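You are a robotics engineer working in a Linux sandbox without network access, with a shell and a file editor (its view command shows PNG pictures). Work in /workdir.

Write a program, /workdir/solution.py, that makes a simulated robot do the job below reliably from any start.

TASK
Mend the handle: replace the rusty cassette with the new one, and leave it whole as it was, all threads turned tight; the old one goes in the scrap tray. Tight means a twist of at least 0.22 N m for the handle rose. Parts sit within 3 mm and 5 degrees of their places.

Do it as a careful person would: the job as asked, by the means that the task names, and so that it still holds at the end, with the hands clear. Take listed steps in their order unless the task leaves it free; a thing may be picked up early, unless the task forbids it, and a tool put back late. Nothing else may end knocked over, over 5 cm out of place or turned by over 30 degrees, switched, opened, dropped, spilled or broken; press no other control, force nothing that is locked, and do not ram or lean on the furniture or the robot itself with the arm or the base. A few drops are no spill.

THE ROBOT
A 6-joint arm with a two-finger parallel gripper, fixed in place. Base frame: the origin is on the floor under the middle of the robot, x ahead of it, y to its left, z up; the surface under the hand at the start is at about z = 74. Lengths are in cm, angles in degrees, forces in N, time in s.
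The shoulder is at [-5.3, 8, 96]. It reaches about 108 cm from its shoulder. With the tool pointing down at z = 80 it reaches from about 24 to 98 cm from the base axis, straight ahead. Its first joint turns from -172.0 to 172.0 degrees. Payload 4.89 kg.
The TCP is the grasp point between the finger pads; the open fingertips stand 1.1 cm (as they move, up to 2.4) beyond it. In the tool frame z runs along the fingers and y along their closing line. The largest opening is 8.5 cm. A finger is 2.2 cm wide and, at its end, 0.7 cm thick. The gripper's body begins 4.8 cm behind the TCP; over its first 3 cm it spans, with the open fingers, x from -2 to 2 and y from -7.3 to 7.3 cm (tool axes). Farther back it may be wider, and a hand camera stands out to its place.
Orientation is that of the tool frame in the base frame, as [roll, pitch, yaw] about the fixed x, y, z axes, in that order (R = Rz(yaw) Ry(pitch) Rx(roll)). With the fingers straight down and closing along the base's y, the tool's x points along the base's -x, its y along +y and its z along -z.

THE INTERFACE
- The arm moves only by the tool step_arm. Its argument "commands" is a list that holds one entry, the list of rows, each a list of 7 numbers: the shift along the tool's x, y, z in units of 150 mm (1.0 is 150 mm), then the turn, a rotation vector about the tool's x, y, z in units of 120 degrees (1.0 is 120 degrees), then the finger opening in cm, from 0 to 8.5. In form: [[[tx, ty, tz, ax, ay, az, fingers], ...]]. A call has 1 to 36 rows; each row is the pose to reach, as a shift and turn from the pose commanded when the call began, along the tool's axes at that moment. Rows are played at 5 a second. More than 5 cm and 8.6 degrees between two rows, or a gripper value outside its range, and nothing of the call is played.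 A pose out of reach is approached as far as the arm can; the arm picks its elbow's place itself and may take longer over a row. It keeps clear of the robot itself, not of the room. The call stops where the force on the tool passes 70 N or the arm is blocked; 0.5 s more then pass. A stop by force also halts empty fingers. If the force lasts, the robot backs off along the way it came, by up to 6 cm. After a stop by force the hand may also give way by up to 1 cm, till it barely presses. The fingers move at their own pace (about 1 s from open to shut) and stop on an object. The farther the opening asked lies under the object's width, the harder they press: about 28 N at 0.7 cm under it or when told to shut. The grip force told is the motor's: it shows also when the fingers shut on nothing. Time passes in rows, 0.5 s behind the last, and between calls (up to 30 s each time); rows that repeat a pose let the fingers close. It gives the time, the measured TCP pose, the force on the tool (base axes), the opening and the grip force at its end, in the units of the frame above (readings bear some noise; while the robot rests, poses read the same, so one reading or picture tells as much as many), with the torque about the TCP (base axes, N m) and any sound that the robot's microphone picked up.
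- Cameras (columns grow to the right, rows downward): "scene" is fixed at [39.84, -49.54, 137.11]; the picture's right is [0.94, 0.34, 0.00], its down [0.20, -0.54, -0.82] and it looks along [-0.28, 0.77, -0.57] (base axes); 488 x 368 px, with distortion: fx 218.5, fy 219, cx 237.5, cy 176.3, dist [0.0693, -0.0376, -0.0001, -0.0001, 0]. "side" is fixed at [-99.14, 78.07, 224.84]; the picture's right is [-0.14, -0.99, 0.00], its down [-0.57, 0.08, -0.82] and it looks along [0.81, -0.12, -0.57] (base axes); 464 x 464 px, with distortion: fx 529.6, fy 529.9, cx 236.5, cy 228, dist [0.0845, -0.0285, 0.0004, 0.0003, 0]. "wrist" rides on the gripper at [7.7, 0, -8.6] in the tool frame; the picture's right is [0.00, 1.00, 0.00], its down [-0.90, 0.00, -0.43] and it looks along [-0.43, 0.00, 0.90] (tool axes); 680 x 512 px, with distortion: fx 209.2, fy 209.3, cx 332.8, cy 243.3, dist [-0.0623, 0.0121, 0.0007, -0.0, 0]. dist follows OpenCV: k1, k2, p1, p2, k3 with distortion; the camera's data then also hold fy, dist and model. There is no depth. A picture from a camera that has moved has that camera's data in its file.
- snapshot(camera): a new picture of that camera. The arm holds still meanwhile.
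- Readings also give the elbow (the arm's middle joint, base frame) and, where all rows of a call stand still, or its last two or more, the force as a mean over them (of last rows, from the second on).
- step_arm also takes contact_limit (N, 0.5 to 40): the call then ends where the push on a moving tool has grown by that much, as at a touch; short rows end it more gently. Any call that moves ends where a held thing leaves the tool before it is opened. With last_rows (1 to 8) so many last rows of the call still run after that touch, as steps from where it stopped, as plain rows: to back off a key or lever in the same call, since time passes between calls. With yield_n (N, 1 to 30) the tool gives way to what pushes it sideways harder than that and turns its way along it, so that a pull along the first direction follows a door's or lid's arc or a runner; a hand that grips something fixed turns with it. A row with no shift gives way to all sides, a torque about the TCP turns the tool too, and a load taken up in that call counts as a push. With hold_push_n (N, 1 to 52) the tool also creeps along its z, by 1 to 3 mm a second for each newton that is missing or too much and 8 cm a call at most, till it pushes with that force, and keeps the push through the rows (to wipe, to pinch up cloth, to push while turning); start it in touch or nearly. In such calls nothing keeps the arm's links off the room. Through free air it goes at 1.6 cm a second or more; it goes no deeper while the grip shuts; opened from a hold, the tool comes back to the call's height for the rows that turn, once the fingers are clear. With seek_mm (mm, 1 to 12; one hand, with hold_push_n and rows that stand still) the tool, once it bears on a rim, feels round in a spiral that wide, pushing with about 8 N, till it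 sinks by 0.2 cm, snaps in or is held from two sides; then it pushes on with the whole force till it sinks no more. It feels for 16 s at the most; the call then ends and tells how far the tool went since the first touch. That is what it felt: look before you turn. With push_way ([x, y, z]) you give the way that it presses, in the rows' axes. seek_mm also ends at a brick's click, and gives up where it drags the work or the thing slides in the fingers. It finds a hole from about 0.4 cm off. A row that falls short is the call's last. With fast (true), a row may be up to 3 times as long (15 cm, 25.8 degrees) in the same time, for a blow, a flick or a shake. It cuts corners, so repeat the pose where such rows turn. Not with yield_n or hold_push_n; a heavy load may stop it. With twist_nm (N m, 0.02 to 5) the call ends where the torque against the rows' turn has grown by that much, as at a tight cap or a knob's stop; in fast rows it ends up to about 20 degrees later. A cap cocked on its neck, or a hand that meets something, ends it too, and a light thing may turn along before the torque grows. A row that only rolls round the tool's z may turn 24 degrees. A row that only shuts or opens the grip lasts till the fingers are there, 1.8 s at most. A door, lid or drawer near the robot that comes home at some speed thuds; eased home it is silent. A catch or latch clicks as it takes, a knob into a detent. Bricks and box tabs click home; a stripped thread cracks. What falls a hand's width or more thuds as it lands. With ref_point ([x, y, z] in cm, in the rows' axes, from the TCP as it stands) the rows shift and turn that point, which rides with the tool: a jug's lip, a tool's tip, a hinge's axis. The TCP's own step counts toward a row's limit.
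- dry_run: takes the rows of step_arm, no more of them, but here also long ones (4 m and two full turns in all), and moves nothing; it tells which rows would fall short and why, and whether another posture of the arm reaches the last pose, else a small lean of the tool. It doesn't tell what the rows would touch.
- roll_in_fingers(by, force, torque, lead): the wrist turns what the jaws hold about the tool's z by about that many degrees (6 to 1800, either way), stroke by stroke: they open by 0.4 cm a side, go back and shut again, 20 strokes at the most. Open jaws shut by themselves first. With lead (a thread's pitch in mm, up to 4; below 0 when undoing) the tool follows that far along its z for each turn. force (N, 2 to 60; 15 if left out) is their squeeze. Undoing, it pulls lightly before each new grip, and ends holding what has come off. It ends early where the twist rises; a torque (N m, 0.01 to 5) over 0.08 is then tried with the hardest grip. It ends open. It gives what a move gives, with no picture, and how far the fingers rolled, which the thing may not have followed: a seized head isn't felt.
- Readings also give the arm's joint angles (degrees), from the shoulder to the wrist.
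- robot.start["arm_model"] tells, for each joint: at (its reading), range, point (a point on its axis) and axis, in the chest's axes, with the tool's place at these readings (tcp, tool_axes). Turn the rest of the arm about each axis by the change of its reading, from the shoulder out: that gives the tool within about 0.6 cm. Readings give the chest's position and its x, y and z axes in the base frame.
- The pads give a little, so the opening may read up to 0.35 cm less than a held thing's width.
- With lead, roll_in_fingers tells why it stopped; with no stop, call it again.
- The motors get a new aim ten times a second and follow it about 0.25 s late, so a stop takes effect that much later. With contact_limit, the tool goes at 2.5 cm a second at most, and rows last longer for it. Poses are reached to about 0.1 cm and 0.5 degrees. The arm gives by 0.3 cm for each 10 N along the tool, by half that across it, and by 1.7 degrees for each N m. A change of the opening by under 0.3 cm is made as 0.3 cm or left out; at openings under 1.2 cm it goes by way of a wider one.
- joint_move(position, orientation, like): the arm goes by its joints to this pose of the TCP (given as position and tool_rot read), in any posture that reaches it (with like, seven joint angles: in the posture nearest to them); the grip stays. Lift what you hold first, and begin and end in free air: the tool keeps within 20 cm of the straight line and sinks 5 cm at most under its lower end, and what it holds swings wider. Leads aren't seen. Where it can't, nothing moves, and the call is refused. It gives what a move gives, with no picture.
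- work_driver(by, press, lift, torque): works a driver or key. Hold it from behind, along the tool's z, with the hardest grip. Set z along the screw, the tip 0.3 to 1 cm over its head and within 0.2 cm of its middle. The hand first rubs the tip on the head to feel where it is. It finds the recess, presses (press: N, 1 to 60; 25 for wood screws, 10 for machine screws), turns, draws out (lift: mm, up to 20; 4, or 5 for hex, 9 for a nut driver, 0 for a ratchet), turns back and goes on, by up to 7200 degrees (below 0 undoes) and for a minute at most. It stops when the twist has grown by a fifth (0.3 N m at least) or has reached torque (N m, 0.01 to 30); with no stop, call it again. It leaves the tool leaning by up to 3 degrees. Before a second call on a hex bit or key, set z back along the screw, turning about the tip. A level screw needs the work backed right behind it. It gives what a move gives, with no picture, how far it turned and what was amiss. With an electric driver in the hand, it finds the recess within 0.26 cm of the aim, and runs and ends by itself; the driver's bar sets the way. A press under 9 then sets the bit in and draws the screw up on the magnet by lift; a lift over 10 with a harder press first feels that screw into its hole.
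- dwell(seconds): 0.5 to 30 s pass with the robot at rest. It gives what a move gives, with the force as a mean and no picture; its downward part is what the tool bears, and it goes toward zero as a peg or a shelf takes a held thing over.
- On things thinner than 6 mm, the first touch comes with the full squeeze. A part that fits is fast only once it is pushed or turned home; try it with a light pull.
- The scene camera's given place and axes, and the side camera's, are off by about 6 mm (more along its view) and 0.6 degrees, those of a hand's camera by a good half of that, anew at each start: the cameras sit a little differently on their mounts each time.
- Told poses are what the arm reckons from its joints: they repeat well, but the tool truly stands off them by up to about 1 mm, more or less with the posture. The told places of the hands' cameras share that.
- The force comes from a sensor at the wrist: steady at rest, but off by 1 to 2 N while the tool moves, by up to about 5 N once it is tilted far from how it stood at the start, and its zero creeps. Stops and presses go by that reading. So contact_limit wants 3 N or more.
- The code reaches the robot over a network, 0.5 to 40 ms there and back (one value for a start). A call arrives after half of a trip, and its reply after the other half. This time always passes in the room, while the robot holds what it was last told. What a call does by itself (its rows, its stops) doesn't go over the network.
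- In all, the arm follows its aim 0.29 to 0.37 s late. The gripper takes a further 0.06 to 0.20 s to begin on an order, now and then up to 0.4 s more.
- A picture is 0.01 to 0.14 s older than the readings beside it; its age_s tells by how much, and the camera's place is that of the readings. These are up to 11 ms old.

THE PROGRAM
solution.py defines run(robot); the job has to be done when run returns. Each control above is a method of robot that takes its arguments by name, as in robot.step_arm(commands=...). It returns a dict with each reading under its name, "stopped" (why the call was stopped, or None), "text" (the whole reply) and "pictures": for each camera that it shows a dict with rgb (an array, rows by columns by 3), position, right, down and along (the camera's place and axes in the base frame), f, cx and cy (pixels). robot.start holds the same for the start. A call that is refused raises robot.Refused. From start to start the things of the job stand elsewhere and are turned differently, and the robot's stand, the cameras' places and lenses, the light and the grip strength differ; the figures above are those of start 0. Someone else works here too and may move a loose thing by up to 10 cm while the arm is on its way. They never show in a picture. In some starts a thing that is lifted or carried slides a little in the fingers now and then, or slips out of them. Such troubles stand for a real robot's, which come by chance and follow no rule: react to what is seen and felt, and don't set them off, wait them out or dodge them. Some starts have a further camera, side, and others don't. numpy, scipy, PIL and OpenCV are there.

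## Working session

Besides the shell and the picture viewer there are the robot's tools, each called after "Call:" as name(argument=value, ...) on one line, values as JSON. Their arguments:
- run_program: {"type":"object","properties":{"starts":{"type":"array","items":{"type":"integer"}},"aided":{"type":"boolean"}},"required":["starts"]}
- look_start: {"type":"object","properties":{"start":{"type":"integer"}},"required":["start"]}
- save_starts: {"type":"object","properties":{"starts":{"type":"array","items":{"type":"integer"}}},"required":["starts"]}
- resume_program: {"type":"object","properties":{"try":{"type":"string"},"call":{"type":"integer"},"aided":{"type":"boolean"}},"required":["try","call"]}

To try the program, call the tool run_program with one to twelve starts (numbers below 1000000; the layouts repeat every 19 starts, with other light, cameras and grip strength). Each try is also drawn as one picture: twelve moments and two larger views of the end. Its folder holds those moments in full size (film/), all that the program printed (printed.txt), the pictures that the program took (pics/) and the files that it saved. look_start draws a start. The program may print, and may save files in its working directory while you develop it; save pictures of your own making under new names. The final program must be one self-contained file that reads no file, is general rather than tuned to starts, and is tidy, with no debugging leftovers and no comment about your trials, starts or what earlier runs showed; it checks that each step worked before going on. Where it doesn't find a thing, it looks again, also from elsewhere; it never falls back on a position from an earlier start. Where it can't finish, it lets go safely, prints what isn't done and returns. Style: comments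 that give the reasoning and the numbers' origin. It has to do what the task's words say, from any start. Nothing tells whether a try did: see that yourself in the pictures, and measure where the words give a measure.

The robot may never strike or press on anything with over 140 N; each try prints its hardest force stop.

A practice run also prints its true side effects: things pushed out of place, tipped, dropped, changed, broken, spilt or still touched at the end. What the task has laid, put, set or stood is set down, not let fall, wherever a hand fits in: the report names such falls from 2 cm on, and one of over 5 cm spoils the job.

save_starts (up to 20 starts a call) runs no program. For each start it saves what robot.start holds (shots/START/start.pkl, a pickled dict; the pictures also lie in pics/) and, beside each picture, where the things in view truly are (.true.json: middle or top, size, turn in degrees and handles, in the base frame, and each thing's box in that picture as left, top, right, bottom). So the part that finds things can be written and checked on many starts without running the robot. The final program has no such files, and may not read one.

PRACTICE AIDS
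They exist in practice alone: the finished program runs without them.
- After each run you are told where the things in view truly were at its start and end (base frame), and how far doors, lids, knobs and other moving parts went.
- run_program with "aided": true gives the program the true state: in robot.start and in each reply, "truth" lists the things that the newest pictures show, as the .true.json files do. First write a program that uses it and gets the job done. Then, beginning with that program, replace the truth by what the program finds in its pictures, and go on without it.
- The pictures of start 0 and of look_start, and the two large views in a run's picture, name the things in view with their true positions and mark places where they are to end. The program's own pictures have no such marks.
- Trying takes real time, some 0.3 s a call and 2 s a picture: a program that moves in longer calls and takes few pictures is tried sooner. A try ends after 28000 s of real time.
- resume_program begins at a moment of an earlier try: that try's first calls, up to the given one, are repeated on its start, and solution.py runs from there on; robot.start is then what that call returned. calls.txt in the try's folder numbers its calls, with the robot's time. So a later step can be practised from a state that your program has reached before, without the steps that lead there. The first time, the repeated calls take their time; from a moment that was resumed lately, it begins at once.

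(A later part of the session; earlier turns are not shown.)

Call:
run_program(starts=[18,6,0,1,4,5,7,17], aided=true)

```text
start 18: the program ran to its end; ended at 818 s after 401 calls; force stops 0; side effects: none; picture: runs/024_start18/film.png
truly, at the start (base frame, cm): cassette middle [73.3, 39.5, 74.4], turned -78.0 degrees; handle rose middle [65.0, 47.0, 79.3], turned -90.0 degrees; door lever middle [65.0, 41.2, 83.0], turned -90.0 degrees; lev scrap top [65.3, 24.0, 74.4], turned -23.0 degrees; scrap tray middle [65.3, 24.0, 75.5], turned -23.0 degrees
truly, at the end (base frame, cm): handle rose middle [65.0, 47.0, 79.3], turned -61.0 degrees; door lever middle [65.1, 41.2, 83.0], turned -89.0 degrees; rusty cassette middle [65.4, 24.2, 74.8], turned -37.0 degrees; lev scrap top [65.2, 24.2, 74.4], turned -24.0 degrees; scrap tray middle [65.2, 24.2, 75.5], turned -24.0 degrees; leaflet middle [88.9, 43.9, 87.3], turned -92.0 degrees; lever rest middle [74.0, 74.5, 76.1], turned -90.0 degrees
h [-0.18 -0.21  8.83] [-14.97   5.61]
The bush is not in the hand; looking for it.
  [196s #14] find bush r 12 [0.02 0.26 4.27] tilt 26 score 0.70 err [ 0.15  0.13 -0.19] tilt 26/30 3s
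The bush is not in the hand; looking for it.
  [223s #17] find bush r 12 [0.05 0.02 1.84] tilt 4 score 0.43 err [ 0.18  0.09 -0.02] tilt 4/0 3s
Done: take off the bush
  [278s] TEST DROP rusty cassette [22.89  0.27  0.22] [11.59 -5.97]
The rusty cassette is not in the hand; looking for it.
  [292s #22] find rusty cassette r 12 [23.17 -0.15 -3.49] tilt 9 score 0.59 err [0.2  0.07 0.05] tilt 9/0 3s
   [306s] STOP stopped in row 2: the held thing left the tool; the commanded pose is now the measured one {} [-0.7, -0.3, 0.9]
The rusty cassette is not in the hand; looking for it.
  [319s #25] find rusty cassette r 12 [22.53 -0.69 -3.74] tilt 179 score 0.57 err [ 0.16  0.03 -0.2 ] tilt 179/0 3s
  [336s] TEST DROP rusty cassette [22.79  0.21  0.38] [-2.79 -2.02]
The rusty cassette is not in the hand; looking for it.
  [351s #29] find rusty cassette r 12 [22.44  0.39 -3.76] tilt 0 score 0.58 err [ 0.07  0.11 -0.22] tilt 0/0 3s
Done: put the rusty cassette in the scrap tray
   yaw err -0.2
  [394s] TEST DROP new cassette [7.33 8.14 3.93] [-7.33 -0.84]
The new cassette is not in the hand; looking for it.
  [409s #37] find new cassette r 12 [ 7.33  8.39 -3.79] tilt 10 score 0.71 err [0.1  0.11 0.15] tilt 10/0 3s
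   yaw err -1.2
  [423s #38] took new cassette [-0. 10. -0.] held [0.03 0.   1.95] tcp [ 7.31  8.66 -1.84] [0.3, 0.5, 1.1] 3.76
  [432s] TEST DROP new cassette [ 5.75 -4.02  5.53] [6.4  3.24]
The new cassette is not in the hand; looking for it.
  [447s #41] find new cassette r 12 [ 5.94 -4.56  0.36] tilt 5 score 0.67 err [ 0.1   0.15 -0.1 ] tilt 5/0 3s
   yaw err -6.7
Done: fit the new cassette
  [500s] TEST DROP bush [-3.41 -3.33  4.47] [11.02 10.49]
The bush is not in the hand; looking for it.
  [515s #46] find bush r 12 [-2.73 -3.83  0.58] tilt 2 score 0.89 err [ 0.12  0.12 -0.08] tilt 2/0 3s
Done: put back the bush
  [570s] TEST DROP rose [0.62 0.03 7.88] [ 9.1  -6.76]
The rose is not in the hand; looking for it.
  [584s #50] find rose r 12 [-0.01  0.07  1.21] tilt 2 score 0.69 err [ 0.12  0.13 -0.05] tilt 2/0 4s
Done: screw the rose tight
  [747s] TEST DROP lever [11.15 -7.47  4.56] [-0.19 -1.45]
The lever is not in the hand; looking for it.
  [762s #56] find lever r 12 [11.21 -2.63  0.98] tilt 10 score 0.51 err [ 0.07  0.35 -0.03] tilt 10/11 11s
Done: push the lever home

start 6: the program ran to its end; ended at 405 s after 215 calls; force stops 0; side effects: none; picture: runs/024_start6/film.png
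truly, at the start (base frame, cm): cassette middle [33.7, 71.2, 74.4], turned -99.0 degrees; nylon bush middle [16.3, 89.8, 80.2], turned -45.0 degrees; handle rose middle [16.3, 89.8, 79.3], turned -45.0 degrees; door lever middle [20.3, 85.7, 83.0], turned -45.0 degrees; lev scrap top [45.3, 65.8, 74.4], turned -45.0 degrees
truly, at the end (base frame, cm): cassette middle [33.7, 71.2, 74.4], turned -99.0 degrees; nylon bush middle [6.2, 74.3, 74.6], turned 57.0 degrees; handle rose middle [20.8, 85.3, 79.2], turned -31.0 degrees; door lever middle [22.7, 79.9, 78.1], turned 45.0 degrees; rusty cassette middle [16.3, 89.8, 79.2], turned -45.0 degrees; lev scrap top [45.3, 65.8, 74.4], turned -45.0 degrees; scrap tray middle [45.3, 65.8, 75.5], turned -45.0 degrees; lever rest middle [3.2, 115.6, 76.1], turned -45.0 degrees; leaflet middle [28.2, 115.4, 87.3], turned -51.0 degrees
  [32s #7] touch +0.18 [-0.3, 0.2, -0.5]
  [33s #7] door [16.24 89.74 78.4 ] 315.1 mount [ 0.05 -0.28 -0.21 -0.4  -0.3   0.3 ] [-0.06 -0.06 -0.  ]
  [33s #7] find scrap tray r 38 [37.58  3.44 -4.4 ] tilt 0 score 0.78 err [ 0.09 -0.12 -0.  ] tilt 0/0 7s
  [33s #7] find new cassette r 38 [25.4  -0.87 -4.01] tilt 2 score 0.61 err [-0.05 -0.06 -0.01] tilt 2/0 7s
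Done: take off the lever
Done: unscrew the rose
  [180s] TEST DROP bush [-1.51 -1.5   8.7 ] [-16.54  -9.27]
The bush is not in the hand; looking for it.
  [194s #14] find bush r 12 [ -5.51 -11.41  -3.74] tilt 178 score 0.57 err [ 0.03 -0.04  0.06] tilt 178/180 3s
  [205s #17] find bush r 4 [ -5.47 -11.31  -3.81] tilt 171 score 0.56 err [ 0.06  0.06 -0.01] tilt 171/180 3s
  [238s #20] find bush r 12 [  3.9  -17.71  -3.91] tilt 178 score 0.61 err [ 0.04 -0.04 -0.11] tilt 178/180 3s
The bush is not in the hand; looking for it.
  [263s #23] find bush r 12 [  3.85 -17.68  -3.85] tilt 173 score 0.60 err [-0.01 -0.   -0.05] tilt 173/180 3s
The bush is not in the hand; looking for it.
  [292s #26] find bush r 12 [  3.87 -17.69  -3.88] tilt 177 score 0.63 err [ 0.01 -0.01 -0.08] tilt 177/180 3s
The bush is not in the hand; looking for it.
  [322s #29] find bush r 12 [  3.9  -17.65  -3.76] tilt 168 score 0.63 err [0.04 0.02 0.04] tilt 168/180 3s
  [335s] TEST DROP bush [  3.88 -17.63  -0.44] [4.14 0.11]
The bush is not in the hand; looking for it.
  [350s #32] find bush r 12 [  3.84 -17.96  -3.85] tilt 173 score 0.61 err [ 0.05  0.07 -0.05] tilt 173/180 3s
The bush is not in the hand; looking for it.
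  [379s #35] find bush r 12 [  3.84 -17.97  -3.84] tilt 173 score 0.61 err [ 0.05  0.06 -0.04] tilt 173/180 3s
The bush is not in the hand; looking for it.
Stopped: the bush could not be handled. Not done: take off the bush; put the rusty cassette in the scrap tray; fit the new cassette; put back the bush; screw the rose tight; push the lever home

start 0: the program ran to its end; ended at 735 s after 344 calls; force stops 0; side effects: none; picture: runs/024_start0/film.png
truly, at the start (base frame, cm): cassette middle [13.9, 72.6, 74.4], turned -123.0 degrees; nylon bush middle [19.8, 86.3, 80.2], turned -45.0 degrees; handle rose middle [19.8, 86.3, 79.3], turned -45.0 degrees; door lever middle [23.9, 82.2, 83.0], turned -45.0 degrees; lev scrap top [25.7, 64.6, 74.4], turned -136.0 degrees; scrap tray middle [25.7, 64.6, 75.5], turned -136.0 degrees
truly, at the end (base frame, cm): cassette middle [19.8, 86.3, 79.2], turned -44.0 degrees; handle rose middle [19.8, 86.3, 79.3], turned 60.0 degrees; door lever middle [23.8, 82.1, 83.0], turned -47.0 degrees; rusty cassette middle [25.3, 64.5, 74.8], turned -54.0 degrees; lev scrap top [25.7, 64.6, 74.4], turned -136.0 degrees; scrap tray middle [25.7, 64.6, 75.5], turned -136.0 degrees; lever rest middle [6.7, 112.1, 76.1], turned -45.0 degrees
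  [33s #7] touch +0.14 [-0.2, -0.3, -0.2]
  [34s #7] door [19.77 86.35 78.43] 314.7 mount [ 0.46  0.2  -0.8   0.19 -0.02  0.53] [-0.03  0.05  0.03]
  [34s #7] find scrap tray r 38 [ 19.34 -10.95  -4.4 ] tilt 0 score 0.76 err [-0.3   0.13  0.03] tilt 0/0 7s
  [34s #7] find new cassette r 38 [  5.47 -13.88  -3.94] tilt 3 score 0.57 err [-0.18 -0.04  0.09] tilt 3/0 7s
  [69s] TEST DROP lever [11.27 -7.75  9.14] [-14.45  -6.73]
The lever is not in the hand; looking for it.
  [84s #10] find lever r 12 [12.26 -3.    0.82] tilt 1 score 0.50 err [ 0.2   0.17 -0.1 ] tilt 1/11 11s
  [110s] TEST DROP lever [11.66 -7.79  7.72] [27.06 -6.48]
The lever is not in the hand; looking for it.
  [125s #13] find lever r 12 [11.68 -5.08  0.96] tilt 10 score 0.51 err [-0.    0.16  0.06] tilt 10/11 10s
Done: take off the lever
  [238s] TEST DROP rose [3.85 0.01 7.92] [-3.39  2.96]
The rose is not in the hand; looking for it.
  [252s #19] find rose r 12 [3.52 0.03 1.53] tilt 16 score 0.68 err [-0.07  0.03 -0.04] tilt 16/18 5s
  [269s #19] took rose [ 82. -16.  -1.] held [-0.05  0.    1.44] tcp [3.96 0.02 2.91] [-0.4, -1.1, 0.4] 5.17
  [273s] TEST DROP rose [ 5.97 -0.03  7.22] [-16.94  -0.66]
The rose is not in the hand; looking for it.
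  [287s #22] find rose r 12 [4.88 1.11 0.77] tilt 2 score 0.70 err [-0.05  0.03 -0.  ] tilt 2/0 5s
Done: unscrew the rose
Done: take off the bush
  [368s] TEST DROP rusty cassette [ 19.35 -11.09   0.3 ] [-6.1   0.97]
The rusty cassette is not in the hand; looking for it.
  [382s #28] find rusty cassette r 12 [ 19.42 -11.73  -3.72] tilt 1 score 0.55 err [-0.15 -0.01 -0.09] tilt 1/0 3s
  [396s] TEST DROP rusty cassette [ 19.38 -11.63  -0.03] [ 7.54 -7.69]
The rusty cassette is not in the hand; looking for it.
  [410s #31] find rusty cassette r 12 [ 19.08 -11.43  -3.77] tilt 180 score 0.53 err [-0.13 -0.06 -0.14] tilt 180/0 3s
Done: put the rusty cassette in the scrap tray
   yaw err -2.4
  [451s] TEST DROP new cassette [  5.44 -13.61  -0.58] [-7.06  2.89]
The new cassette is not in the hand; looking for it.
  [467s #39] find new cassette r 12 [  5.35 -13.41  -3.9 ] tilt 4 score 0.63 err [-0.09  0.08  0.13] tilt 4/0 3s
   yaw err -0.9
Done: fit the new cassette
Done: put back the bush
Done: screw the rose tight
Done: push the lever home

start 1: the program ran to its end; ended at 677 s after 321 calls; force stops 0; side effects: none; picture: runs/024_start1/film.png
truly, at the start (base frame, cm): cassette middle [30.0, 61.3, 74.4], turned 157.0 degrees; nylon bush middle [12.7, 79.2, 80.2], turned -45.0 degrees; handle rose middle [12.7, 79.2, 79.3], turned -45.0 degrees; door lever middle [16.8, 75.1, 83.0], turned -45.0 degrees; lev scrap top [41.7, 55.2, 74.4], turned -45.0 degrees; scrap tray middle [41.7, 55.2, 75.5], turned -45.0 degrees
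truly, at the end (base frame, cm): cassette middle [12.7, 79.2, 79.2], turned -135.0 degrees; nylon bush middle [12.8, 79.3, 80.2], turned -55.0 degrees; handle rose middle [12.7, 79.2, 79.3], turned 9.0 degrees; door lever middle [16.8, 75.1, 83.0], turned -45.0 degrees; rusty cassette middle [41.6, 55.1, 74.8], turned -96.0 degrees; lev scrap top [41.7, 55.2, 74.4], turned -45.0 degrees; leaflet middle [30.7, 97.3, 87.3], turned -49.0 degrees; scrap tray middle [41.7, 55.2, 75.5], turned -45.0 degrees; lever rest middle [-0.4, 105.0, 76.1], turned -45.0 degrees
  [31s #7] touch +0.14 [0.3, 0.1, -0.9]
  [32s #7] door [12.72 79.28 78.36] 314.5 mount [-0.16  0.68  0.14 -0.06  0.08  0.43] [ 0.02  0.08 -0.04]
  [32s #7] find scrap tray r 38 [37.4   3.33 -4.4 ] tilt 0 score 0.71 err [-0.09 -0.45 -0.04] tilt 0/0 7s
  [32s #7] find new cassette r 38 [24.88 -0.44 -4.  ] tilt 5 score 0.51 err [-0.05 -0.16 -0.04] tilt 5/0 7s
  [63s] TEST DROP lever [ 3.97 -2.63  9.14] [-8.07  1.62]
The lever is not in the hand; looking for it.
  [76s #10] find lever r 12 [11.94  0.23  1.93] tilt 22 score 0.50 err [ 0.28  0.14 -0.05] tilt 22/19 11s
  [100s #10] took lever [-72.  22.  -4.] held [-4.84  0.   -0.03] tcp [ 7.68 -1.21  3.71] [-0.7, -0.5, 0.8] 1.89
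  [102s] TEST DROP lever [ 7.78 -1.3   5.24] [-4.11  0.31]
The lever is not in the hand; looking for it.
  [115s #13] find lever r 12 [12.72 -1.19  1.43] tilt 68 score 0.48 err [-0.02  0.46  0.39] tilt 68/45 11s
  [138s #13] took lever [-72.  17.  -0.] held [-0.43  0.    1.62] tcp [12.73 -1.27  3.13] [-0.6, 0.0, 1.2] 1.89
Done: take off the lever
Done: unscrew the rose
Done: take off the bush
  [331s] TEST DROP rusty cassette [37.38  3.34 -0.08] [1.53 8.68]
The rusty cassette is not in the hand; looking for it.
  [347s #25] find rusty cassette r 12 [37.61  3.26 -3.59] tilt 175 score 0.51 err [-0.03 -0.1  -0.03] tilt 175/0 3s
  [364s] TEST DROP rusty cassette [37.45  3.79 -0.24] [-1.59  3.74]
The rusty cassette is not in the hand; looking for it.
  [379s #29] find rusty cassette r 12 [37.7   3.84 -3.76] tilt 0 score 0.53 err [-0.07 -0.09 -0.2 ] tilt 0/0 3s
Done: put the rusty cassette in the scrap tray
   yaw err 0.4
Done: fit the new cassette
Done: put back the bush
Done: screw the rose tight
Done: push the lever home

start 4: the program ran to its end; ended at 773 s after 377 calls; force stops 0; side effects: none; picture: runs/024_start4/film.png
truly, at the start (base frame, cm): cassette middle [33.8, 70.7, 74.4], turned 173.0 degrees; handle rose middle [16.3, 75.7, 79.3], turned -45.0 degrees; door lever middle [20.3, 71.6, 83.0], turned -45.0 degrees; lev scrap top [30.5, 48.4, 74.4], turned 113.0 degrees
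truly, at the end (base frame, cm): nylon bush middle [16.3, 75.7, 80.2], turned -41.0 degrees; handle rose middle [16.3, 75.7, 79.3], turned 0.0 degrees; door lever middle [20.3, 71.5, 83.0], turned -46.0 degrees; rusty cassette middle [30.1, 48.4, 74.8], turned 138.0 degrees; lev scrap top [30.5, 48.4, 74.4], turned 113.0 degrees; scrap tray middle [30.5, 48.4, 75.5], turned 113.0 degrees; lever rest middle [3.2, 101.5, 76.1], turned -45.0 degrees
14.8 mount [-0.32  0.07  0.27 -0.11  0.32  0.37] [-0.08  0.06 -0.03]
  [32s #7] find scrap tray r 38 [29.2  -9.33 -4.4 ] tilt 0 score 0.80 err [-0.27 -0.18 -0.03] tilt 0/0 7s
  [32s #7] find new cassette r 38 [15.82  8.87 -3.87] tilt 2 score 0.47 err [-0.15 -0.03  0.1 ] tilt 2/0 7s
Done: take off the lever
Done: unscrew the rose
  [177s] TEST DROP bush [-2.26 -2.26  8.66] [8.93 4.1 ]
The bush is not in the hand; looking for it.
  [192s #14] find bush r 12 [-2.25 -2.92  1.12] tilt 18 score 0.73 err [-0.1   0.05 -0.11] tilt 18/20 3s
  [205s #14] took bush [-26. -18.   0.] held [-0.03  0.    2.12] tcp [-2.53 -3.55  3.2 ] [0.1, 0.5, 1.7] 1.79
Done: take off the bush
  [233s] TEST DROP rusty cassette [13.32 -4.25  8.15] [20.5   0.49]
The rusty cassette is not in the hand; looking for it.
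  [247s #18] find rusty cassette r 12 [18.02 -5.04 -4.11] tilt 1 score 0.69 err [-0.27  0.05 -0.14] tilt 1/0 3s
  [261s] TEST DROP rusty cassette [19.57 -5.66 -0.43] [-11.49  -2.91]
The rusty cassette is not in the hand; looking for it.
  [275s #21] find rusty cassette r 12 [19.65 -5.84 -4.16] tilt 180 score 0.60 err [-0.13  0.02 -0.19] tilt 180/0 3s
Done: put the rusty cassette in the scrap tray
   yaw err -0.3
  [324s] TEST DROP new cassette [7.69 4.39 5.53] [ 4.87 -4.24]
The new cassette is not in the hand; looking for it.
  [338s #29] find new cassette r 12 [7.4  4.05 1.16] tilt 28 score 0.73 err [-0.11 -0.02 -0.07] tilt 28/26 3s
   yaw err -6.6
  [350s #30] took new cassette [-55.  24.  15.] held [-0.03 -0.    1.98] tcp [7.72 4.95 2.94] [0.1, 2.7, 1.8] 3.8
  [413s #30] thread new cassette False [-0.02  0.13  4.47] [-0.1, 2.8, 1.8]
  [416s] TEST DROP new cassette [ 0.31 -1.35  8.25] [ 0.01 -3.84]
The new cassette is not in the hand; looking for it.
  [429s #33] find new cassette r 12 [ -0.24 -10.28  -3.87] tilt 8 score 0.54 err [-0.16 -0.04  0.1 ] tilt 8/0 3s
  [439s #36] find new cassette r 4 [ -0.22 -10.23  -3.94] tilt 3 score 0.74 err [-0.14  0.01  0.03] tilt 3/0 3s
   yaw err -2.1
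The new cassette is not in the hand; looking for it.
  [469s #40] find new cassette r 12 [ -0.4  -10.25  -3.94] tilt 3 score 0.70 err [-0.11  0.06  0.03] tilt 3/0 3s
   yaw err -1.8
Done: fit the new cassette
Done: put back the bush
Done: screw the rose tight
  [703s] TEST DROP lever [11.32 -7.37  4.63] [-6.85  6.62]
The lever is not in the hand; looking for it.
  [718s #49] find lever r 12 [11.61 -2.57  0.9 ] tilt 20 score 0.55 err [ 0.04  0.24 -0.02] tilt 20/11 11s
Done: push the lever home

start 5: the program ran to its end; ended at 943 s after 456 calls; force stops 1, the hardest at 84 N; side effects: none; picture: runs/024_start5/film.png
truly, at the start (base frame, cm): cassette middle [26.0, 80.2, 74.4], turned 30.0 degrees; handle rose middle [12.7, 79.2, 79.3], turned -45.0 degrees; door lever middle [16.8, 75.1, 83.0], turned -45.0 degrees; lev scrap top [41.7, 55.2, 74.4], turned -45.0 degrees
truly, at the end (base frame, cm): handle rose middle [12.7, 79.2, 79.3], turned -87.0 degrees; door lever middle [16.7, 75.0, 83.0], turned -46.0 degrees; rusty cassette middle [41.5, 55.0, 74.8], turned -47.0 degrees; lev scrap top [41.7, 55.2, 74.4], turned -45.0 degrees; scrap tray middle [41.7, 55.2, 75.5], turned -45.0 degrees; lever rest middle [-0.4, 105.0, 76.1], turned -45.0 degrees; leaflet middle [31.4, 101.4, 87.3], turned -56.0 degrees
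5 -0.05] tilt 2/0 5s
Done: unscrew the rose
  [243s] TEST DROP bush [-2.84 -2.84  8.44] [-12.38   1.14]
The bush is not in the hand; looking for it.
  [258s #20] find bush r 12 [-3.45 -2.87  0.56] tilt 3 score 0.89 err [-0.05 -0.1  -0.09] tilt 3/0 3s
  [274s] TEST DROP bush [-3.47 -3.    5.25] [16.54  1.95]
The bush is not in the hand; looking for it.
  [289s #23] find bush r 12 [-4.08 -4.22  0.54] tilt 3 score 0.80 err [-0.05  0.03 -0.11] tilt 3/0 3s
Done: take off the bush
  [331s] TEST DROP rusty cassette [5.64 0.53 8.12] [-4.82 -0.21]
The rusty cassette is not in the hand; looking for it.
  [344s #27] find rusty cassette r 12 [5.69 0.54 1.86] tilt 0 score 0.76 err [-0.17 -0.03 -0.19] tilt 0/0 3s
  [359s] TEST DROP rusty cassette [5.98 0.55 5.64] [20.34 -0.2 ]
The rusty cassette is not in the hand; looking for it.
  [374s #30] find rusty cassette r 12 [ 6.17 -0.22  1.82] tilt 180 score 0.71 err [-0.11 -0.08 -0.23] tilt 180/0 3s
Done: put the rusty cassette in the scrap tray
   yaw err 2.1
  [424s #35] took new cassette [ 11. -10.   0.] held [ 0.02 -0.    1.99] tcp [ 8.72  9.67 -1.82] [-1.3, -0.9, 0.1] 3.79
  [428s] TEST DROP new cassette [7.64 8.43 3.58] [15.1  -4.25]
The new cassette is not in the hand; looking for it.
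  [443s #38] find new cassette r 12 [ 6.54  8.38 -3.83] tilt 7 score 0.69 err [-0.08 -0.04  0.12] tilt 7/0 3s
   yaw err 2.2
  [463s] TEST DROP new cassette [2.95 3.78 5.38] [ 6.09 -2.05]
The new cassette is not in the hand; looking for it.
  [477s #42] find new cassette r 12 [2.76 3.81 0.4 ] tilt 5 score 0.66 err [-0.05 -0.08 -0.05] tilt 5/0 3s
   yaw err -2.6
Done: fit the new cassette
Done: put back the bush
The rose is not in the hand; looking for it.
  [587s #48] find rose r 12 [ 0.97 -0.08  2.83] tilt 48 score 0.59 err [-0.01 -0.   -0.12] tilt 48/49 5s
  [629s #51] find rose r 12 [  3.38 -17.87  -3.47] tilt 2 score 0.83 err [-0.1  -0.05  0.08] tilt 2/0 4s
Done: screw the rose tight
  [803s] TEST DROP lever [ 9.75 -6.33  4.77] [-9.04 -3.27]
The lever is not in the hand; looking for it.
  [818s #57] find lever r 12 [8.85 0.13 0.91] tilt 110 score 0.57 err [-0.09  0.17  0.38] tilt 110/90 11s
  [842s] TEST DROP lever [ 8.77 -0.56  4.87] [-15.45   1.05]
The lever is not in the hand; looking for it.
  [856s #60] find lever r 12 [9.27 0.59 0.93] tilt 107 score 0.55 err [-0.05  0.14  0.37] tilt 107/90 12s
  [877s #60] took lever [-15.  -1.  -0.] held [-0.5   0.    1.66] tcp [9.15 0.07 2.6 ] [-0.4, -1.4, 0.2] 1.88
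Done: push the lever home

start 7: the program ran to its end; ended at 424 s after 236 calls; force stops 0; side effects: none; picture: runs/024_start7/film.png
truly, at the start (base frame, cm): cassette middle [39.0, 68.0, 74.4], turned 34.0 degrees; nylon bush middle [19.8, 72.1, 80.2], turned -45.0 degrees; handle rose middle [19.8, 72.1, 79.3], turned -45.0 degrees; door lever middle [23.9, 68.0, 83.0], turned -45.0 degrees; lev scrap top [33.2, 49.4, 74.4], turned -115.0 degrees; scrap tray middle [33.2, 49.4, 75.5], turned -115.0 degrees
truly, at the end (base frame, cm): cassette middle [39.0, 68.0, 74.4], turned 34.0 degrees; nylon bush middle [14.6, 72.2, 79.0], turned -50.0 degrees; handle rose middle [24.2, 67.7, 79.2], turned 53.0 degrees; door lever middle [26.0, 62.2, 78.1], turned 45.0 degrees; rusty cassette middle [30.7, 50.2, 74.8], turned -155.0 degrees; lev scrap top [33.1, 49.4, 74.4], turned -115.0 degrees; scrap tray middle [33.1, 49.4, 75.5], turned -115.0 degrees; lever rest middle [6.7, 97.9, 76.1], turned -45.0 degrees
  [35s #7] touch +0.14 [0.2, -0.3, -0.6]
  [36s #7] door [19.8  72.23 78.31] 314.7 mount [-0.03 -0.13  0.73 -0.29 -0.25  0.17] [-0.    0.13 -0.09]
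  [36s #7] find scrap tray r 38 [25.53 -6.84 -4.4 ] tilt 0 score 0.73 err [-0.13 -0.3  -0.09] tilt 0/0 7s
  [36s #7] find new cassette r 38 [16.56 10.67 -4.03] tilt 2 score 0.48 err [ 0.05 -0.   -0.12] tilt 2/0 7s
  [68s] TEST DROP lever [ 5.73 -3.87  9.63] [39.59  2.86]
The lever is not in the hand; looking for it.
  [82s #10] find lever r 12 [ 7.21 -3.6   0.89] tilt 7 score 0.51 err [ 0.15  0.22 -0.14] tilt 7/11 11s
Done: take off the lever
  [224s] TEST DROP rose [2.74 0.   8.08] [2.73 2.22]
The rose is not in the hand; looking for it.
  [238s #19] find rose r 12 [3.49 0.22 1.58] tilt 13 score 0.68 err [-0.07  0.08 -0.11] tilt 13/18 4s
  [249s #19] took rose [-82.  13.  -1.] held [-0.03  0.    1.41] tcp [3.77 0.19 2.98] [-0.1, -1.0, 0.6] 5.15
  [252s] TEST DROP rose [4.62 0.14 7.36] [6.65 2.83]
The rose is not in the hand; looking for it.
  [266s #22] find rose r 12 [ 3.24 -1.28  1.68] tilt 18 score 0.76 err [-0.11  0.07 -0.01] tilt 18/18 5s
  [278s #22] took rose [ 64. -18.  -1.] held [ 0.02 -0.    1.45] tcp [ 3.62 -1.48  3.07] [-0.3, -0.7, 0.5] 5.18
Done: unscrew the rose
Done: take off the bush
The rusty cassette is not in the hand; looking for it.
  [342s #27] find rusty cassette r 12 [-0.02  0.04  0.88] tilt 7 score 0.53 err [-0.04  0.06 -0.01] tilt 7/0 2s
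  [358s] TEST DROP rusty cassette [ 7.16 -1.92  8.16] [20.36 -0.17]
The rusty cassette is not in the hand; looking for it.
  [373s #30] find rusty cassette r 12 [ 12.39 -12.35  -4.11] tilt 179 score 0.72 err [-0.  -0.1 -0.2] tilt 179/180 3s
  [383s #33] find rusty cassette r 4 [ 12.35 -12.27  -3.98] tilt 175 score 0.71 err [-0.04 -0.01 -0.07] tilt 175/180 3s
  [404s] TEST DROP rusty cassette [21.84 -8.35  3.47] [-0.05 -2.91]
The rusty cassette is not in the hand; looking for it.
  [418s #36] find rusty cassette r 12 [23.06 -7.77 -2.09] tilt 142 score 0.46 err [-0.27 -0.02  1.42] tilt 142/0 3s
Stopped: the rusty cassette lies where the hand cannot take it. Not done: put the rusty cassette in the scrap tray; fit the new cassette; put back the bush; screw the rose tight; push the lever home

start 17: the program ran to its end; ended at 1051 s after 487 calls; force stops 0; side effects: none; picture: runs/024_start17/film.png
truly, at the start (base frame, cm): cassette middle [3.0, 55.6, 74.4], turned 33.0 degrees; nylon bush middle [9.2, 75.7, 80.2], turned -45.0 degrees; handle rose middle [9.2, 75.7, 79.3], turned -45.0 degrees; door lever middle [13.3, 71.6, 83.0], turned -45.0 degrees; lev scrap top [38.2, 51.6, 74.4], turned -45.0 degrees; scrap tray middle [38.2, 51.6, 75.5], turned -45.0 degrees; leaflet middle [39.0, 85.5, 87.3], turned -57.0 degrees
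truly, at the end (base frame, cm): cassette middle [9.2, 75.7, 79.2], turned -47.0 degrees; nylon bush middle [9.1, 75.7, 80.2], turned -155.0 degrees; handle rose middle [9.2, 75.7, 79.3], turned 35.0 degrees; door lever middle [8.4, 56.0, 74.9], turned 8.0 degrees; rusty cassette middle [37.8, 51.4, 74.8], turned 42.0 degrees; lev scrap top [38.2, 51.6, 74.4], turned -45.0 degrees; scrap tray middle [38.2, 51.6, 75.5], turned -45.0 degrees; lever rest middle [-3.9, 101.5, 76.1], turned -45.0 degrees; leaflet middle [39.0, 85.5, 87.3], turned -57.0 degrees
6.92  2.61 -3.67] tilt 177 score 0.68 err [-0.05  0.08 -0.1 ] tilt 177/180 3s
Done: put the rusty cassette in the scrap tray
   yaw err 1.4
  [430s] TEST DROP new cassette [  9.75 -18.31  -0.73] [-1.09 -1.2 ]
The new cassette is not in the hand; looking for it.
  [445s #39] find new cassette r 12 [  9.6  -18.26  -3.8 ] tilt 4 score 0.62 err [-0.08  0.01  0.17] tilt 4/0 3s
   yaw err 0.0
  [460s] TEST DROP new cassette [  8.4  -15.94  -0.27] [23.08 -5.64]
The new cassette is not in the hand; looking for it.
  [475s #43] find new cassette r 12 [  7.79 -16.73  -3.9 ] tilt 3 score 0.65 err [-0.12  0.06  0.07] tilt 3/0 3s
   yaw err 2.1
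Done: fit the new cassette
Done: put back the bush
  [568s] TEST DROP rose [5.85 0.07 4.09] [-6.06  8.57]
The rose is not in the hand; looking for it.
  [583s #49] find rose r 12 [5.89 0.44 0.85] tilt 1 score 0.72 err [-0.04  0.11  0.02] tilt 1/0 5s
Done: screw the rose tight
  [754s] TEST DROP lever [ 1.37 -0.77  9.14] [6.54 3.76]
The lever is not in the hand; looking for it.
  [768s #55] find lever r 12 [5.18 4.12 2.79] tilt 20 score 0.30 err [-8.78 19.06  4.97] tilt 20/90 11s
The lever is not in the hand; looking for it.
  [799s #58] find lever r 12 [ 6.38 19.94 -2.61] tilt 146 score 0.38 err [-6.5  33.62  1.91] tilt 146/90 10s
  [820s #61] find lever r 4 [10.9  19.32  0.72] tilt 32 score 0.33 err [-2.19 34.28  2.84] tilt 32/90 11s
The lever is not in the hand; looking for it.
  [855s #64] find lever r 12 [7.69 5.26 0.69] tilt 92 score 0.38 err [-6.48 18.53  4.2 ] tilt 92/90 12s
  [875s #67] find lever r 4 [7.04 4.94 1.42] tilt 82 score 0.31 err [-7.13 18.23  4.65] tilt 82/90 11s
The lever is not in the hand; looking for it.
  [905s #70] find lever r 12 [ 9.54 19.21 -2.49] tilt 143 score 0.36 err [-3.33 32.86  2.  ] tilt 143/90 11s
  [925s #73] find lever r 4 [ 5.72 20.35  2.8 ] tilt 44 score 0.34 err [-8.02 34.96  4.85] tilt 44/90 11s
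The lever is not in the hand; looking for it.
  [961s #76] find lever r 12 [8.03 5.28 0.72] tilt 98 score 0.40 err [-6.15 18.57  4.36] tilt 98/90 12s
  [980s #79] find lever r 4 [7.06 4.91 1.74] tilt 77 score 0.33 err [-7.11 18.21  4.92] tilt 77/90 11s
The lever is not in the hand; looking for it.
  [1015s #82] find lever r 12 [ 9.73 19.14 -2.4 ] tilt 149 score 0.36 err [-3.02 32.9   2.11] tilt 149/90 12s
  [1037s #85] find lever r 4 [ 9.15 20.12  0.17] tilt 14 score 0.31 err [-3.87 34.52  2.24] tilt 14/90 12s
Stopped: the lever lies where the hand cannot take it. Not done: push the lever home
```

```bash
cd /workdir; awk '$2>555 && $2<590' runs/024_start5/calls.txt | tr '\n' ';'; echo; awk '$2>200 && $2<265' runs/024_start6/calls.txt | tr '\n' ';'; echo; cat runs/024_start18/printed.txt | head -20;  cat runs/024_start17/printed.txt | head -42; cat runs/024_start5/printed.txt | head -14; ls runs/024_start5/film
```

```text
309 555.3 s step_arm;310 556.2 s step_arm;311 557.2 s step_arm;312 558.7 s step_arm;313 558.8 s snapshot;314 560.9 s step_arm;315 561.9 s step_arm;316 564.0 s step_arm;317 565.7 s step_arm;318 567.4 s step_arm;319 570.5 s step_arm;320 573.5 s step_arm;321 575.1 s dwell;322 576.5 s step_arm;323 577.6 s step_arm;324 580.5 s step_arm;325 580.5 s snapshot;326 583.7 s step_arm;327 583.7 s snapshot;328 586.6 s step_arm;329 586.6 s snapshot;
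112 202.0 s step_arm;113 202.0 s snapshot;114 205.0 s step_arm;115 205.0 s snapshot;116 210.8 s step_arm;117 211.8 s step_arm;118 213.6 s step_arm;119 215.2 s step_arm;120 216.8 s step_arm;121 218.1 s step_arm;122 223.1 s step_arm;123 223.9 s step_arm;124 224.9 s step_arm;125 226.6 s step_arm;126 228.1 s step_arm;127 229.1 s step_arm;128 232.3 s step_arm;129 232.3 s snapshot;130 235.3 s step_arm;131 235.3 s snapshot;132 238.4 s step_arm;133 238.4 s snapshot;134 245.3 s step_arm;135 246.3 s step_arm;136 248.1 s step_arm;137 249.8 s step_arm;138 251.3 s dwell;139 252.7 s step_arm;140 253.7 s step_arm;141 257.4 s step_arm;142 257.4 s snapshot;143 260.4 s step_arm;144 260.4 s snapshot;145 263.3 s step_arm;146 263.3 s snapshot;
  [31s #7] touch +0.30 [0.3, -0.4, -0.1]
  [32s #7] door [65.07 46.87 78.34] 270.4 mount [ 0.31 -0.13 -0.24 -0.28 -0.21 -0.24] [ 0.07 -0.13 -0.06]
  [32s #7] find scrap tray r 38 [22.91  0.36 -4.4 ] tilt 0 score 0.69 err [ 0.03  0.29 -0.06] tilt 0/0 7s
  [32s #7] find new cassette r 38 [ 7.41  8.3  -3.95] tilt 3 score 0.43 err [-0.01  0.12 -0.01] tilt 3/0 7s
Done: take off the lever
Done: unscrew the rose
  [181s] TEST DROP bush [-0.18 -0.21  8.83] [-14.97   5.61]
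The bush is not in the hand; looking for it.
  [196s #14] find bush r 12 [0.02 0.26 4.27] tilt 26 score 0.70 err [ 0.15  0.13 -0.19] tilt 26/30 3s
The bush is not in the hand; looking for it.
  [223s #17] find bush r 12 [0.05 0.02 1.84] tilt 4 score 0.43 err [ 0.18  0.09 -0.02] tilt 4/0 3s
Done: take off the bush
  [278s] TEST DROP rusty cassette [22.89  0.27  0.22] [11.59 -5.97]
The rusty cassette is not in the hand; looking for it.
  [292s #22] find rusty cassette r 12 [23.17 -0.15 -3.49] tilt 9 score 0.59 err [0.2  0.07 0.05] tilt 9/0 3s
   [306s] STOP stopped in row 2: the held thing left the tool; the commanded pose is now the measured one {} [-0.7, -0.3, 0.9]
The rusty cassette is not in the hand; looking for it.
  [319s #25] find rusty cassette r 12 [22.53 -0.69 -3.74] tilt 179 score 0.57 err [ 0.16  0.03 -0.2 ] tilt 179/0 3s
  [336s] TEST DROP rusty cassette [22.79  0.21  0.38] [-2.79 -2.02]
The rusty cassette is not in the hand; looking for it.
  [34s #7] door [ 9.18 75.76 78.37] 315.0 mount [-0.03  0.08 -0.62  0.08  0.26 -0.09] [-0.02  0.06 -0.03]
  [34s #7] find scrap tray r 38 [37.51  3.42 -4.4 ] tilt 0 score 0.75 err [-0.1  -0.02 -0.03] tilt 0/0 7s
  [34s #7] find new cassette r 38 [  9.88 -18.62  -3.97] tilt 5 score 0.61 err [-0.02  0.01 -0.  ] tilt 5/0 7s
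Done: take off the lever
  [160s] TEST DROP rose [2.81 0.   8.55] [14.94 -2.58]
The rose is not in the hand; looking for it.
  [174s #13] find rose r 12 [3.58 0.   1.49] tilt 13 score 0.69 err [-0.02  0.03 -0.14] tilt 13/18 5s
  [192s #13] took rose [ 84. -13.   1.] held [0.01 0.   1.48] tcp [ 3.91 -0.01  2.92] [-0.1, 0.2, -0.4] 5.25
Done: unscrew the rose
  [220s] TEST DROP bush [-0.2  -0.18  8.78] [-7.03 -5.92]
The bush is not in the hand; looking for it.
  [235s #17] find bush r 12 [-11.27   1.68  -3.71] tilt 4 score 0.62 err [-0.02  0.02  0.06] tilt 4/0 3s
  [246s #20] find bush r 4 [-11.33   1.66  -3.7 ] tilt 5 score 0.64 err [-0.08 -0.    0.07] tilt 5/0 3s
  [261s] TEST DROP bush [-11.13   1.56   0.05] [19.45 -0.71]
The bush is not in the hand; looking for it.
  [277s #23] find bush r 12 [-11.32   0.71  -3.82] tilt 3 score 0.61 err [-0.07  0.04 -0.05] tilt 3/0 3s
Done: take off the bush
  [322s] TEST DROP rusty cassette [1.19 0.12 8.38] [11.9   2.66]
The rusty cassette is not in the hand; looking for it.
  [335s #27] find rusty cassette r 12 [ 3.06 -0.91  1.6 ] tilt 28 score 0.61 err [-0.04  0.04 -0.13] tilt 28/150 3s
  [352s #27] took rusty cassette [87. 27.  8.] held [ 0.05 -0.    1.96] tcp [ 2.13 -1.19  3.31] [-0.1, -0.1, 1.1] 3.75
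  [375s] TEST DROP rusty cassette [37.48  3.32  0.04] [-9.45 -9.  ]
The rusty cassette is not in the hand; looking for it.
  [390s #31] find rusty cassette r 12 [36.92  2.61 -3.67] tilt 177 score 0.68 err [-0.05  0.08 -0.1 ] tilt 177/180 3s
Done: put the rusty cassette in the scrap tray
   yaw err 1.4
  [430s] TEST DROP new cassette [  9.75 -18.31  -0.73] [-1.09 -1.2 ]
The new cassette is not in the hand; looking for it.
  [445s #39] find new cassette r 12 [  9.6  -18.26  -3.8 ] tilt 4 score 0.62 err [-0.08  0.01  0.17] tilt 4/0 3s
   yaw err 0.0
  [460s] TEST DROP new cassette [  8.4  -15.94  -0.27] [23.08 -5.64]
The new cassette is not in the hand; looking for it.
  [475s #43] find new cassette r 12 [  7.79 -16.73  -3.9 ] tilt 3 score 0.65 err [-0.12  0.06  0.07] tilt 3/0 3s
   yaw err 2.1
Done: fit the new cassette
Done: put back the bush
  [568s] TEST DROP rose [5.85 0.07 4.09] [-6.06  8.57]
The rose is not in the hand; looking for it.
  [583s #49] find rose r 12 [5.89 0.44 0.85] tilt 1 score 0.72 err [-0.04  0.11  0.02] tilt 1/0 5s
Done: screw the rose tight
  [754s] TEST DROP lever [ 1.37 -0.77  9.14] [6.54 3.76]
The lever is not in the hand; looking for it.
  [33s #7] touch +0.16 [0.3, 0.2, -0.4]
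  [34s #7] door [12.66 79.25 78.35] 314.9 mount [ 0.09 -0.26 -0.68 -0.44  0.37  0.16] [-0.04  0.05 -0.05]
  [34s #7] find scrap tray r 38 [37.51  3.44 -4.4 ] tilt 0 score 0.72 err [-0.02 -0.15 -0.05] tilt 0/0 7s
  [34s #7] find new cassette r 38 [ 8.67 10.05 -3.79] tilt 10 score 0.46 err [-0.07 -0.07  0.16] tilt 10/0 7s
Done: take off the lever
  [156s] TEST DROP rose [ 0.14 -0.    6.46] [ 4.27 -3.57]
The rose is not in the hand; looking for it.
  [171s #13] find rose r 12 [0.19 0.   1.73] tilt 17 score 0.67 err [-0.08 -0.06 -0.02] tilt 17/17 4s
  [182s #13] took rose [-79.  17.   1.] held [ 0.   -0.    1.66] tcp [0.67 0.14 3.35] [-0.8, 0.0, 0.7] 5.19
  [190s] TEST DROP rose [5.58 0.   7.87] [ 2.41 -2.19]
The rose is not in the hand; looking for it.
  [203s #16] find rose r 12 [ 5.19 -0.09  0.8 ] tilt 2 score 0.71 err [-0.11  0.05 -0.05] tilt 2/0 5s
Done: unscrew the rose
  [243s] TEST DROP bush [-2.84 -2.84  8.44] [-12.38   1.14]
00_0s.png
01_49s.png
02_75s.png
03_113s.png
04_158s.png
05_223s.png
06_279s.png
07_394s.png
08_544s.png
09_745s.png
10_832s.png
11_943s.png
```

```bash
cd /workdir && grep -i -n -B1 -A1 "left the\|force on\|lost\|drop" runs/021_start*/printed.txt | cut -c1-260 | head -70
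```

```text
runs/021_start11/printed.txt:1:DROPPED rusty cassette t 130.8 tcp [22.1  2.  85.9]
runs/021_start11/printed.txt-2-   lies [20.6  3.5 74.4] -116.0 180
--
runs/021_start4/printed.txt:1:DROPPED handle rose t 91.5 tcp [ 0.2 -0.1 85.5]
runs/021_start4/printed.txt-2-   lies [ 0.1 -0.1 80. ] 113.0 15
--
runs/021_start5/printed.txt:1:DROPPED cassette t 150.1 tcp [ 8.7 10.1 86.1]
runs/021_start5/printed.txt-2-   lies [ 8.7 10.1 74.4] 74.0 0
--
runs/021_start6/printed.txt:1:DROPPED door lever t 28.5 tcp [ 3.3 -2.  88. ]
runs/021_start6/printed.txt-2-   lies [ 5.9  0.1 83.4] 0.0 7
--
runs/021_start7/printed.txt:1:DROPPED cassette t 145.6 tcp [16.5 10.7 86.1]
runs/021_start7/printed.txt-2-   lies [16.4 10.6 74.4] 79.0 0
--
runs/021_start7/printed.txt-4-  bush z 82.42
runs/021_start7/printed.txt:5:DROPPED handle rose t 199.2 tcp [ 6.3  0.1 85.6]
runs/021_start7/printed.txt-6-   lies [ 4.6  0.1 79.4] -24.0 5
runs/021_start7/printed.txt-7-  MISSED handle rose 3.89 [ 4.59619408  0.07071068 79.4       ] [ 4.59619408  0.07071068 79.4       ]
runs/021_start7/printed.txt:8:DROPPED handle rose t 213.7 tcp [ 4.6  0.  84. ]
runs/021_start7/printed.txt-9-   lies [ 4.6  0.1 79.4] -24.0 5
runs/021_start7/printed.txt-10-  MISSED handle rose 3.89 [ 4.59619408  0.07071068 79.4       ] [ 4.59619408  0.07071068 79.4       ]
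runs/021_start7/printed.txt:11:DROPPED handle rose t 227.6 tcp [ 4.6  0.1 84. ]
runs/021_start7/printed.txt-12-   lies [ 4.6  0.1 79.4] -24.0 5
runs/021_start7/printed.txt-13-  MISSED handle rose 3.89 [ 4.59619408  0.07071068 79.4       ] [ 4.59619408  0.07071068 79.4       ]
runs/021_start7/printed.txt:14:DROPPED handle rose t 241.6 tcp [ 4.6  0.1 84. ]
runs/021_start7/printed.txt-15-   lies [ 4.6  0.1 79.4] -24.0 5
--
runs/021_start9/printed.txt:1:DROPPED handle rose t 97.9 tcp [ 3.8  0.  85.5]
runs/021_start9/printed.txt-2-   lies [ 3.3 -0.1 80.3] 47.0 28
```

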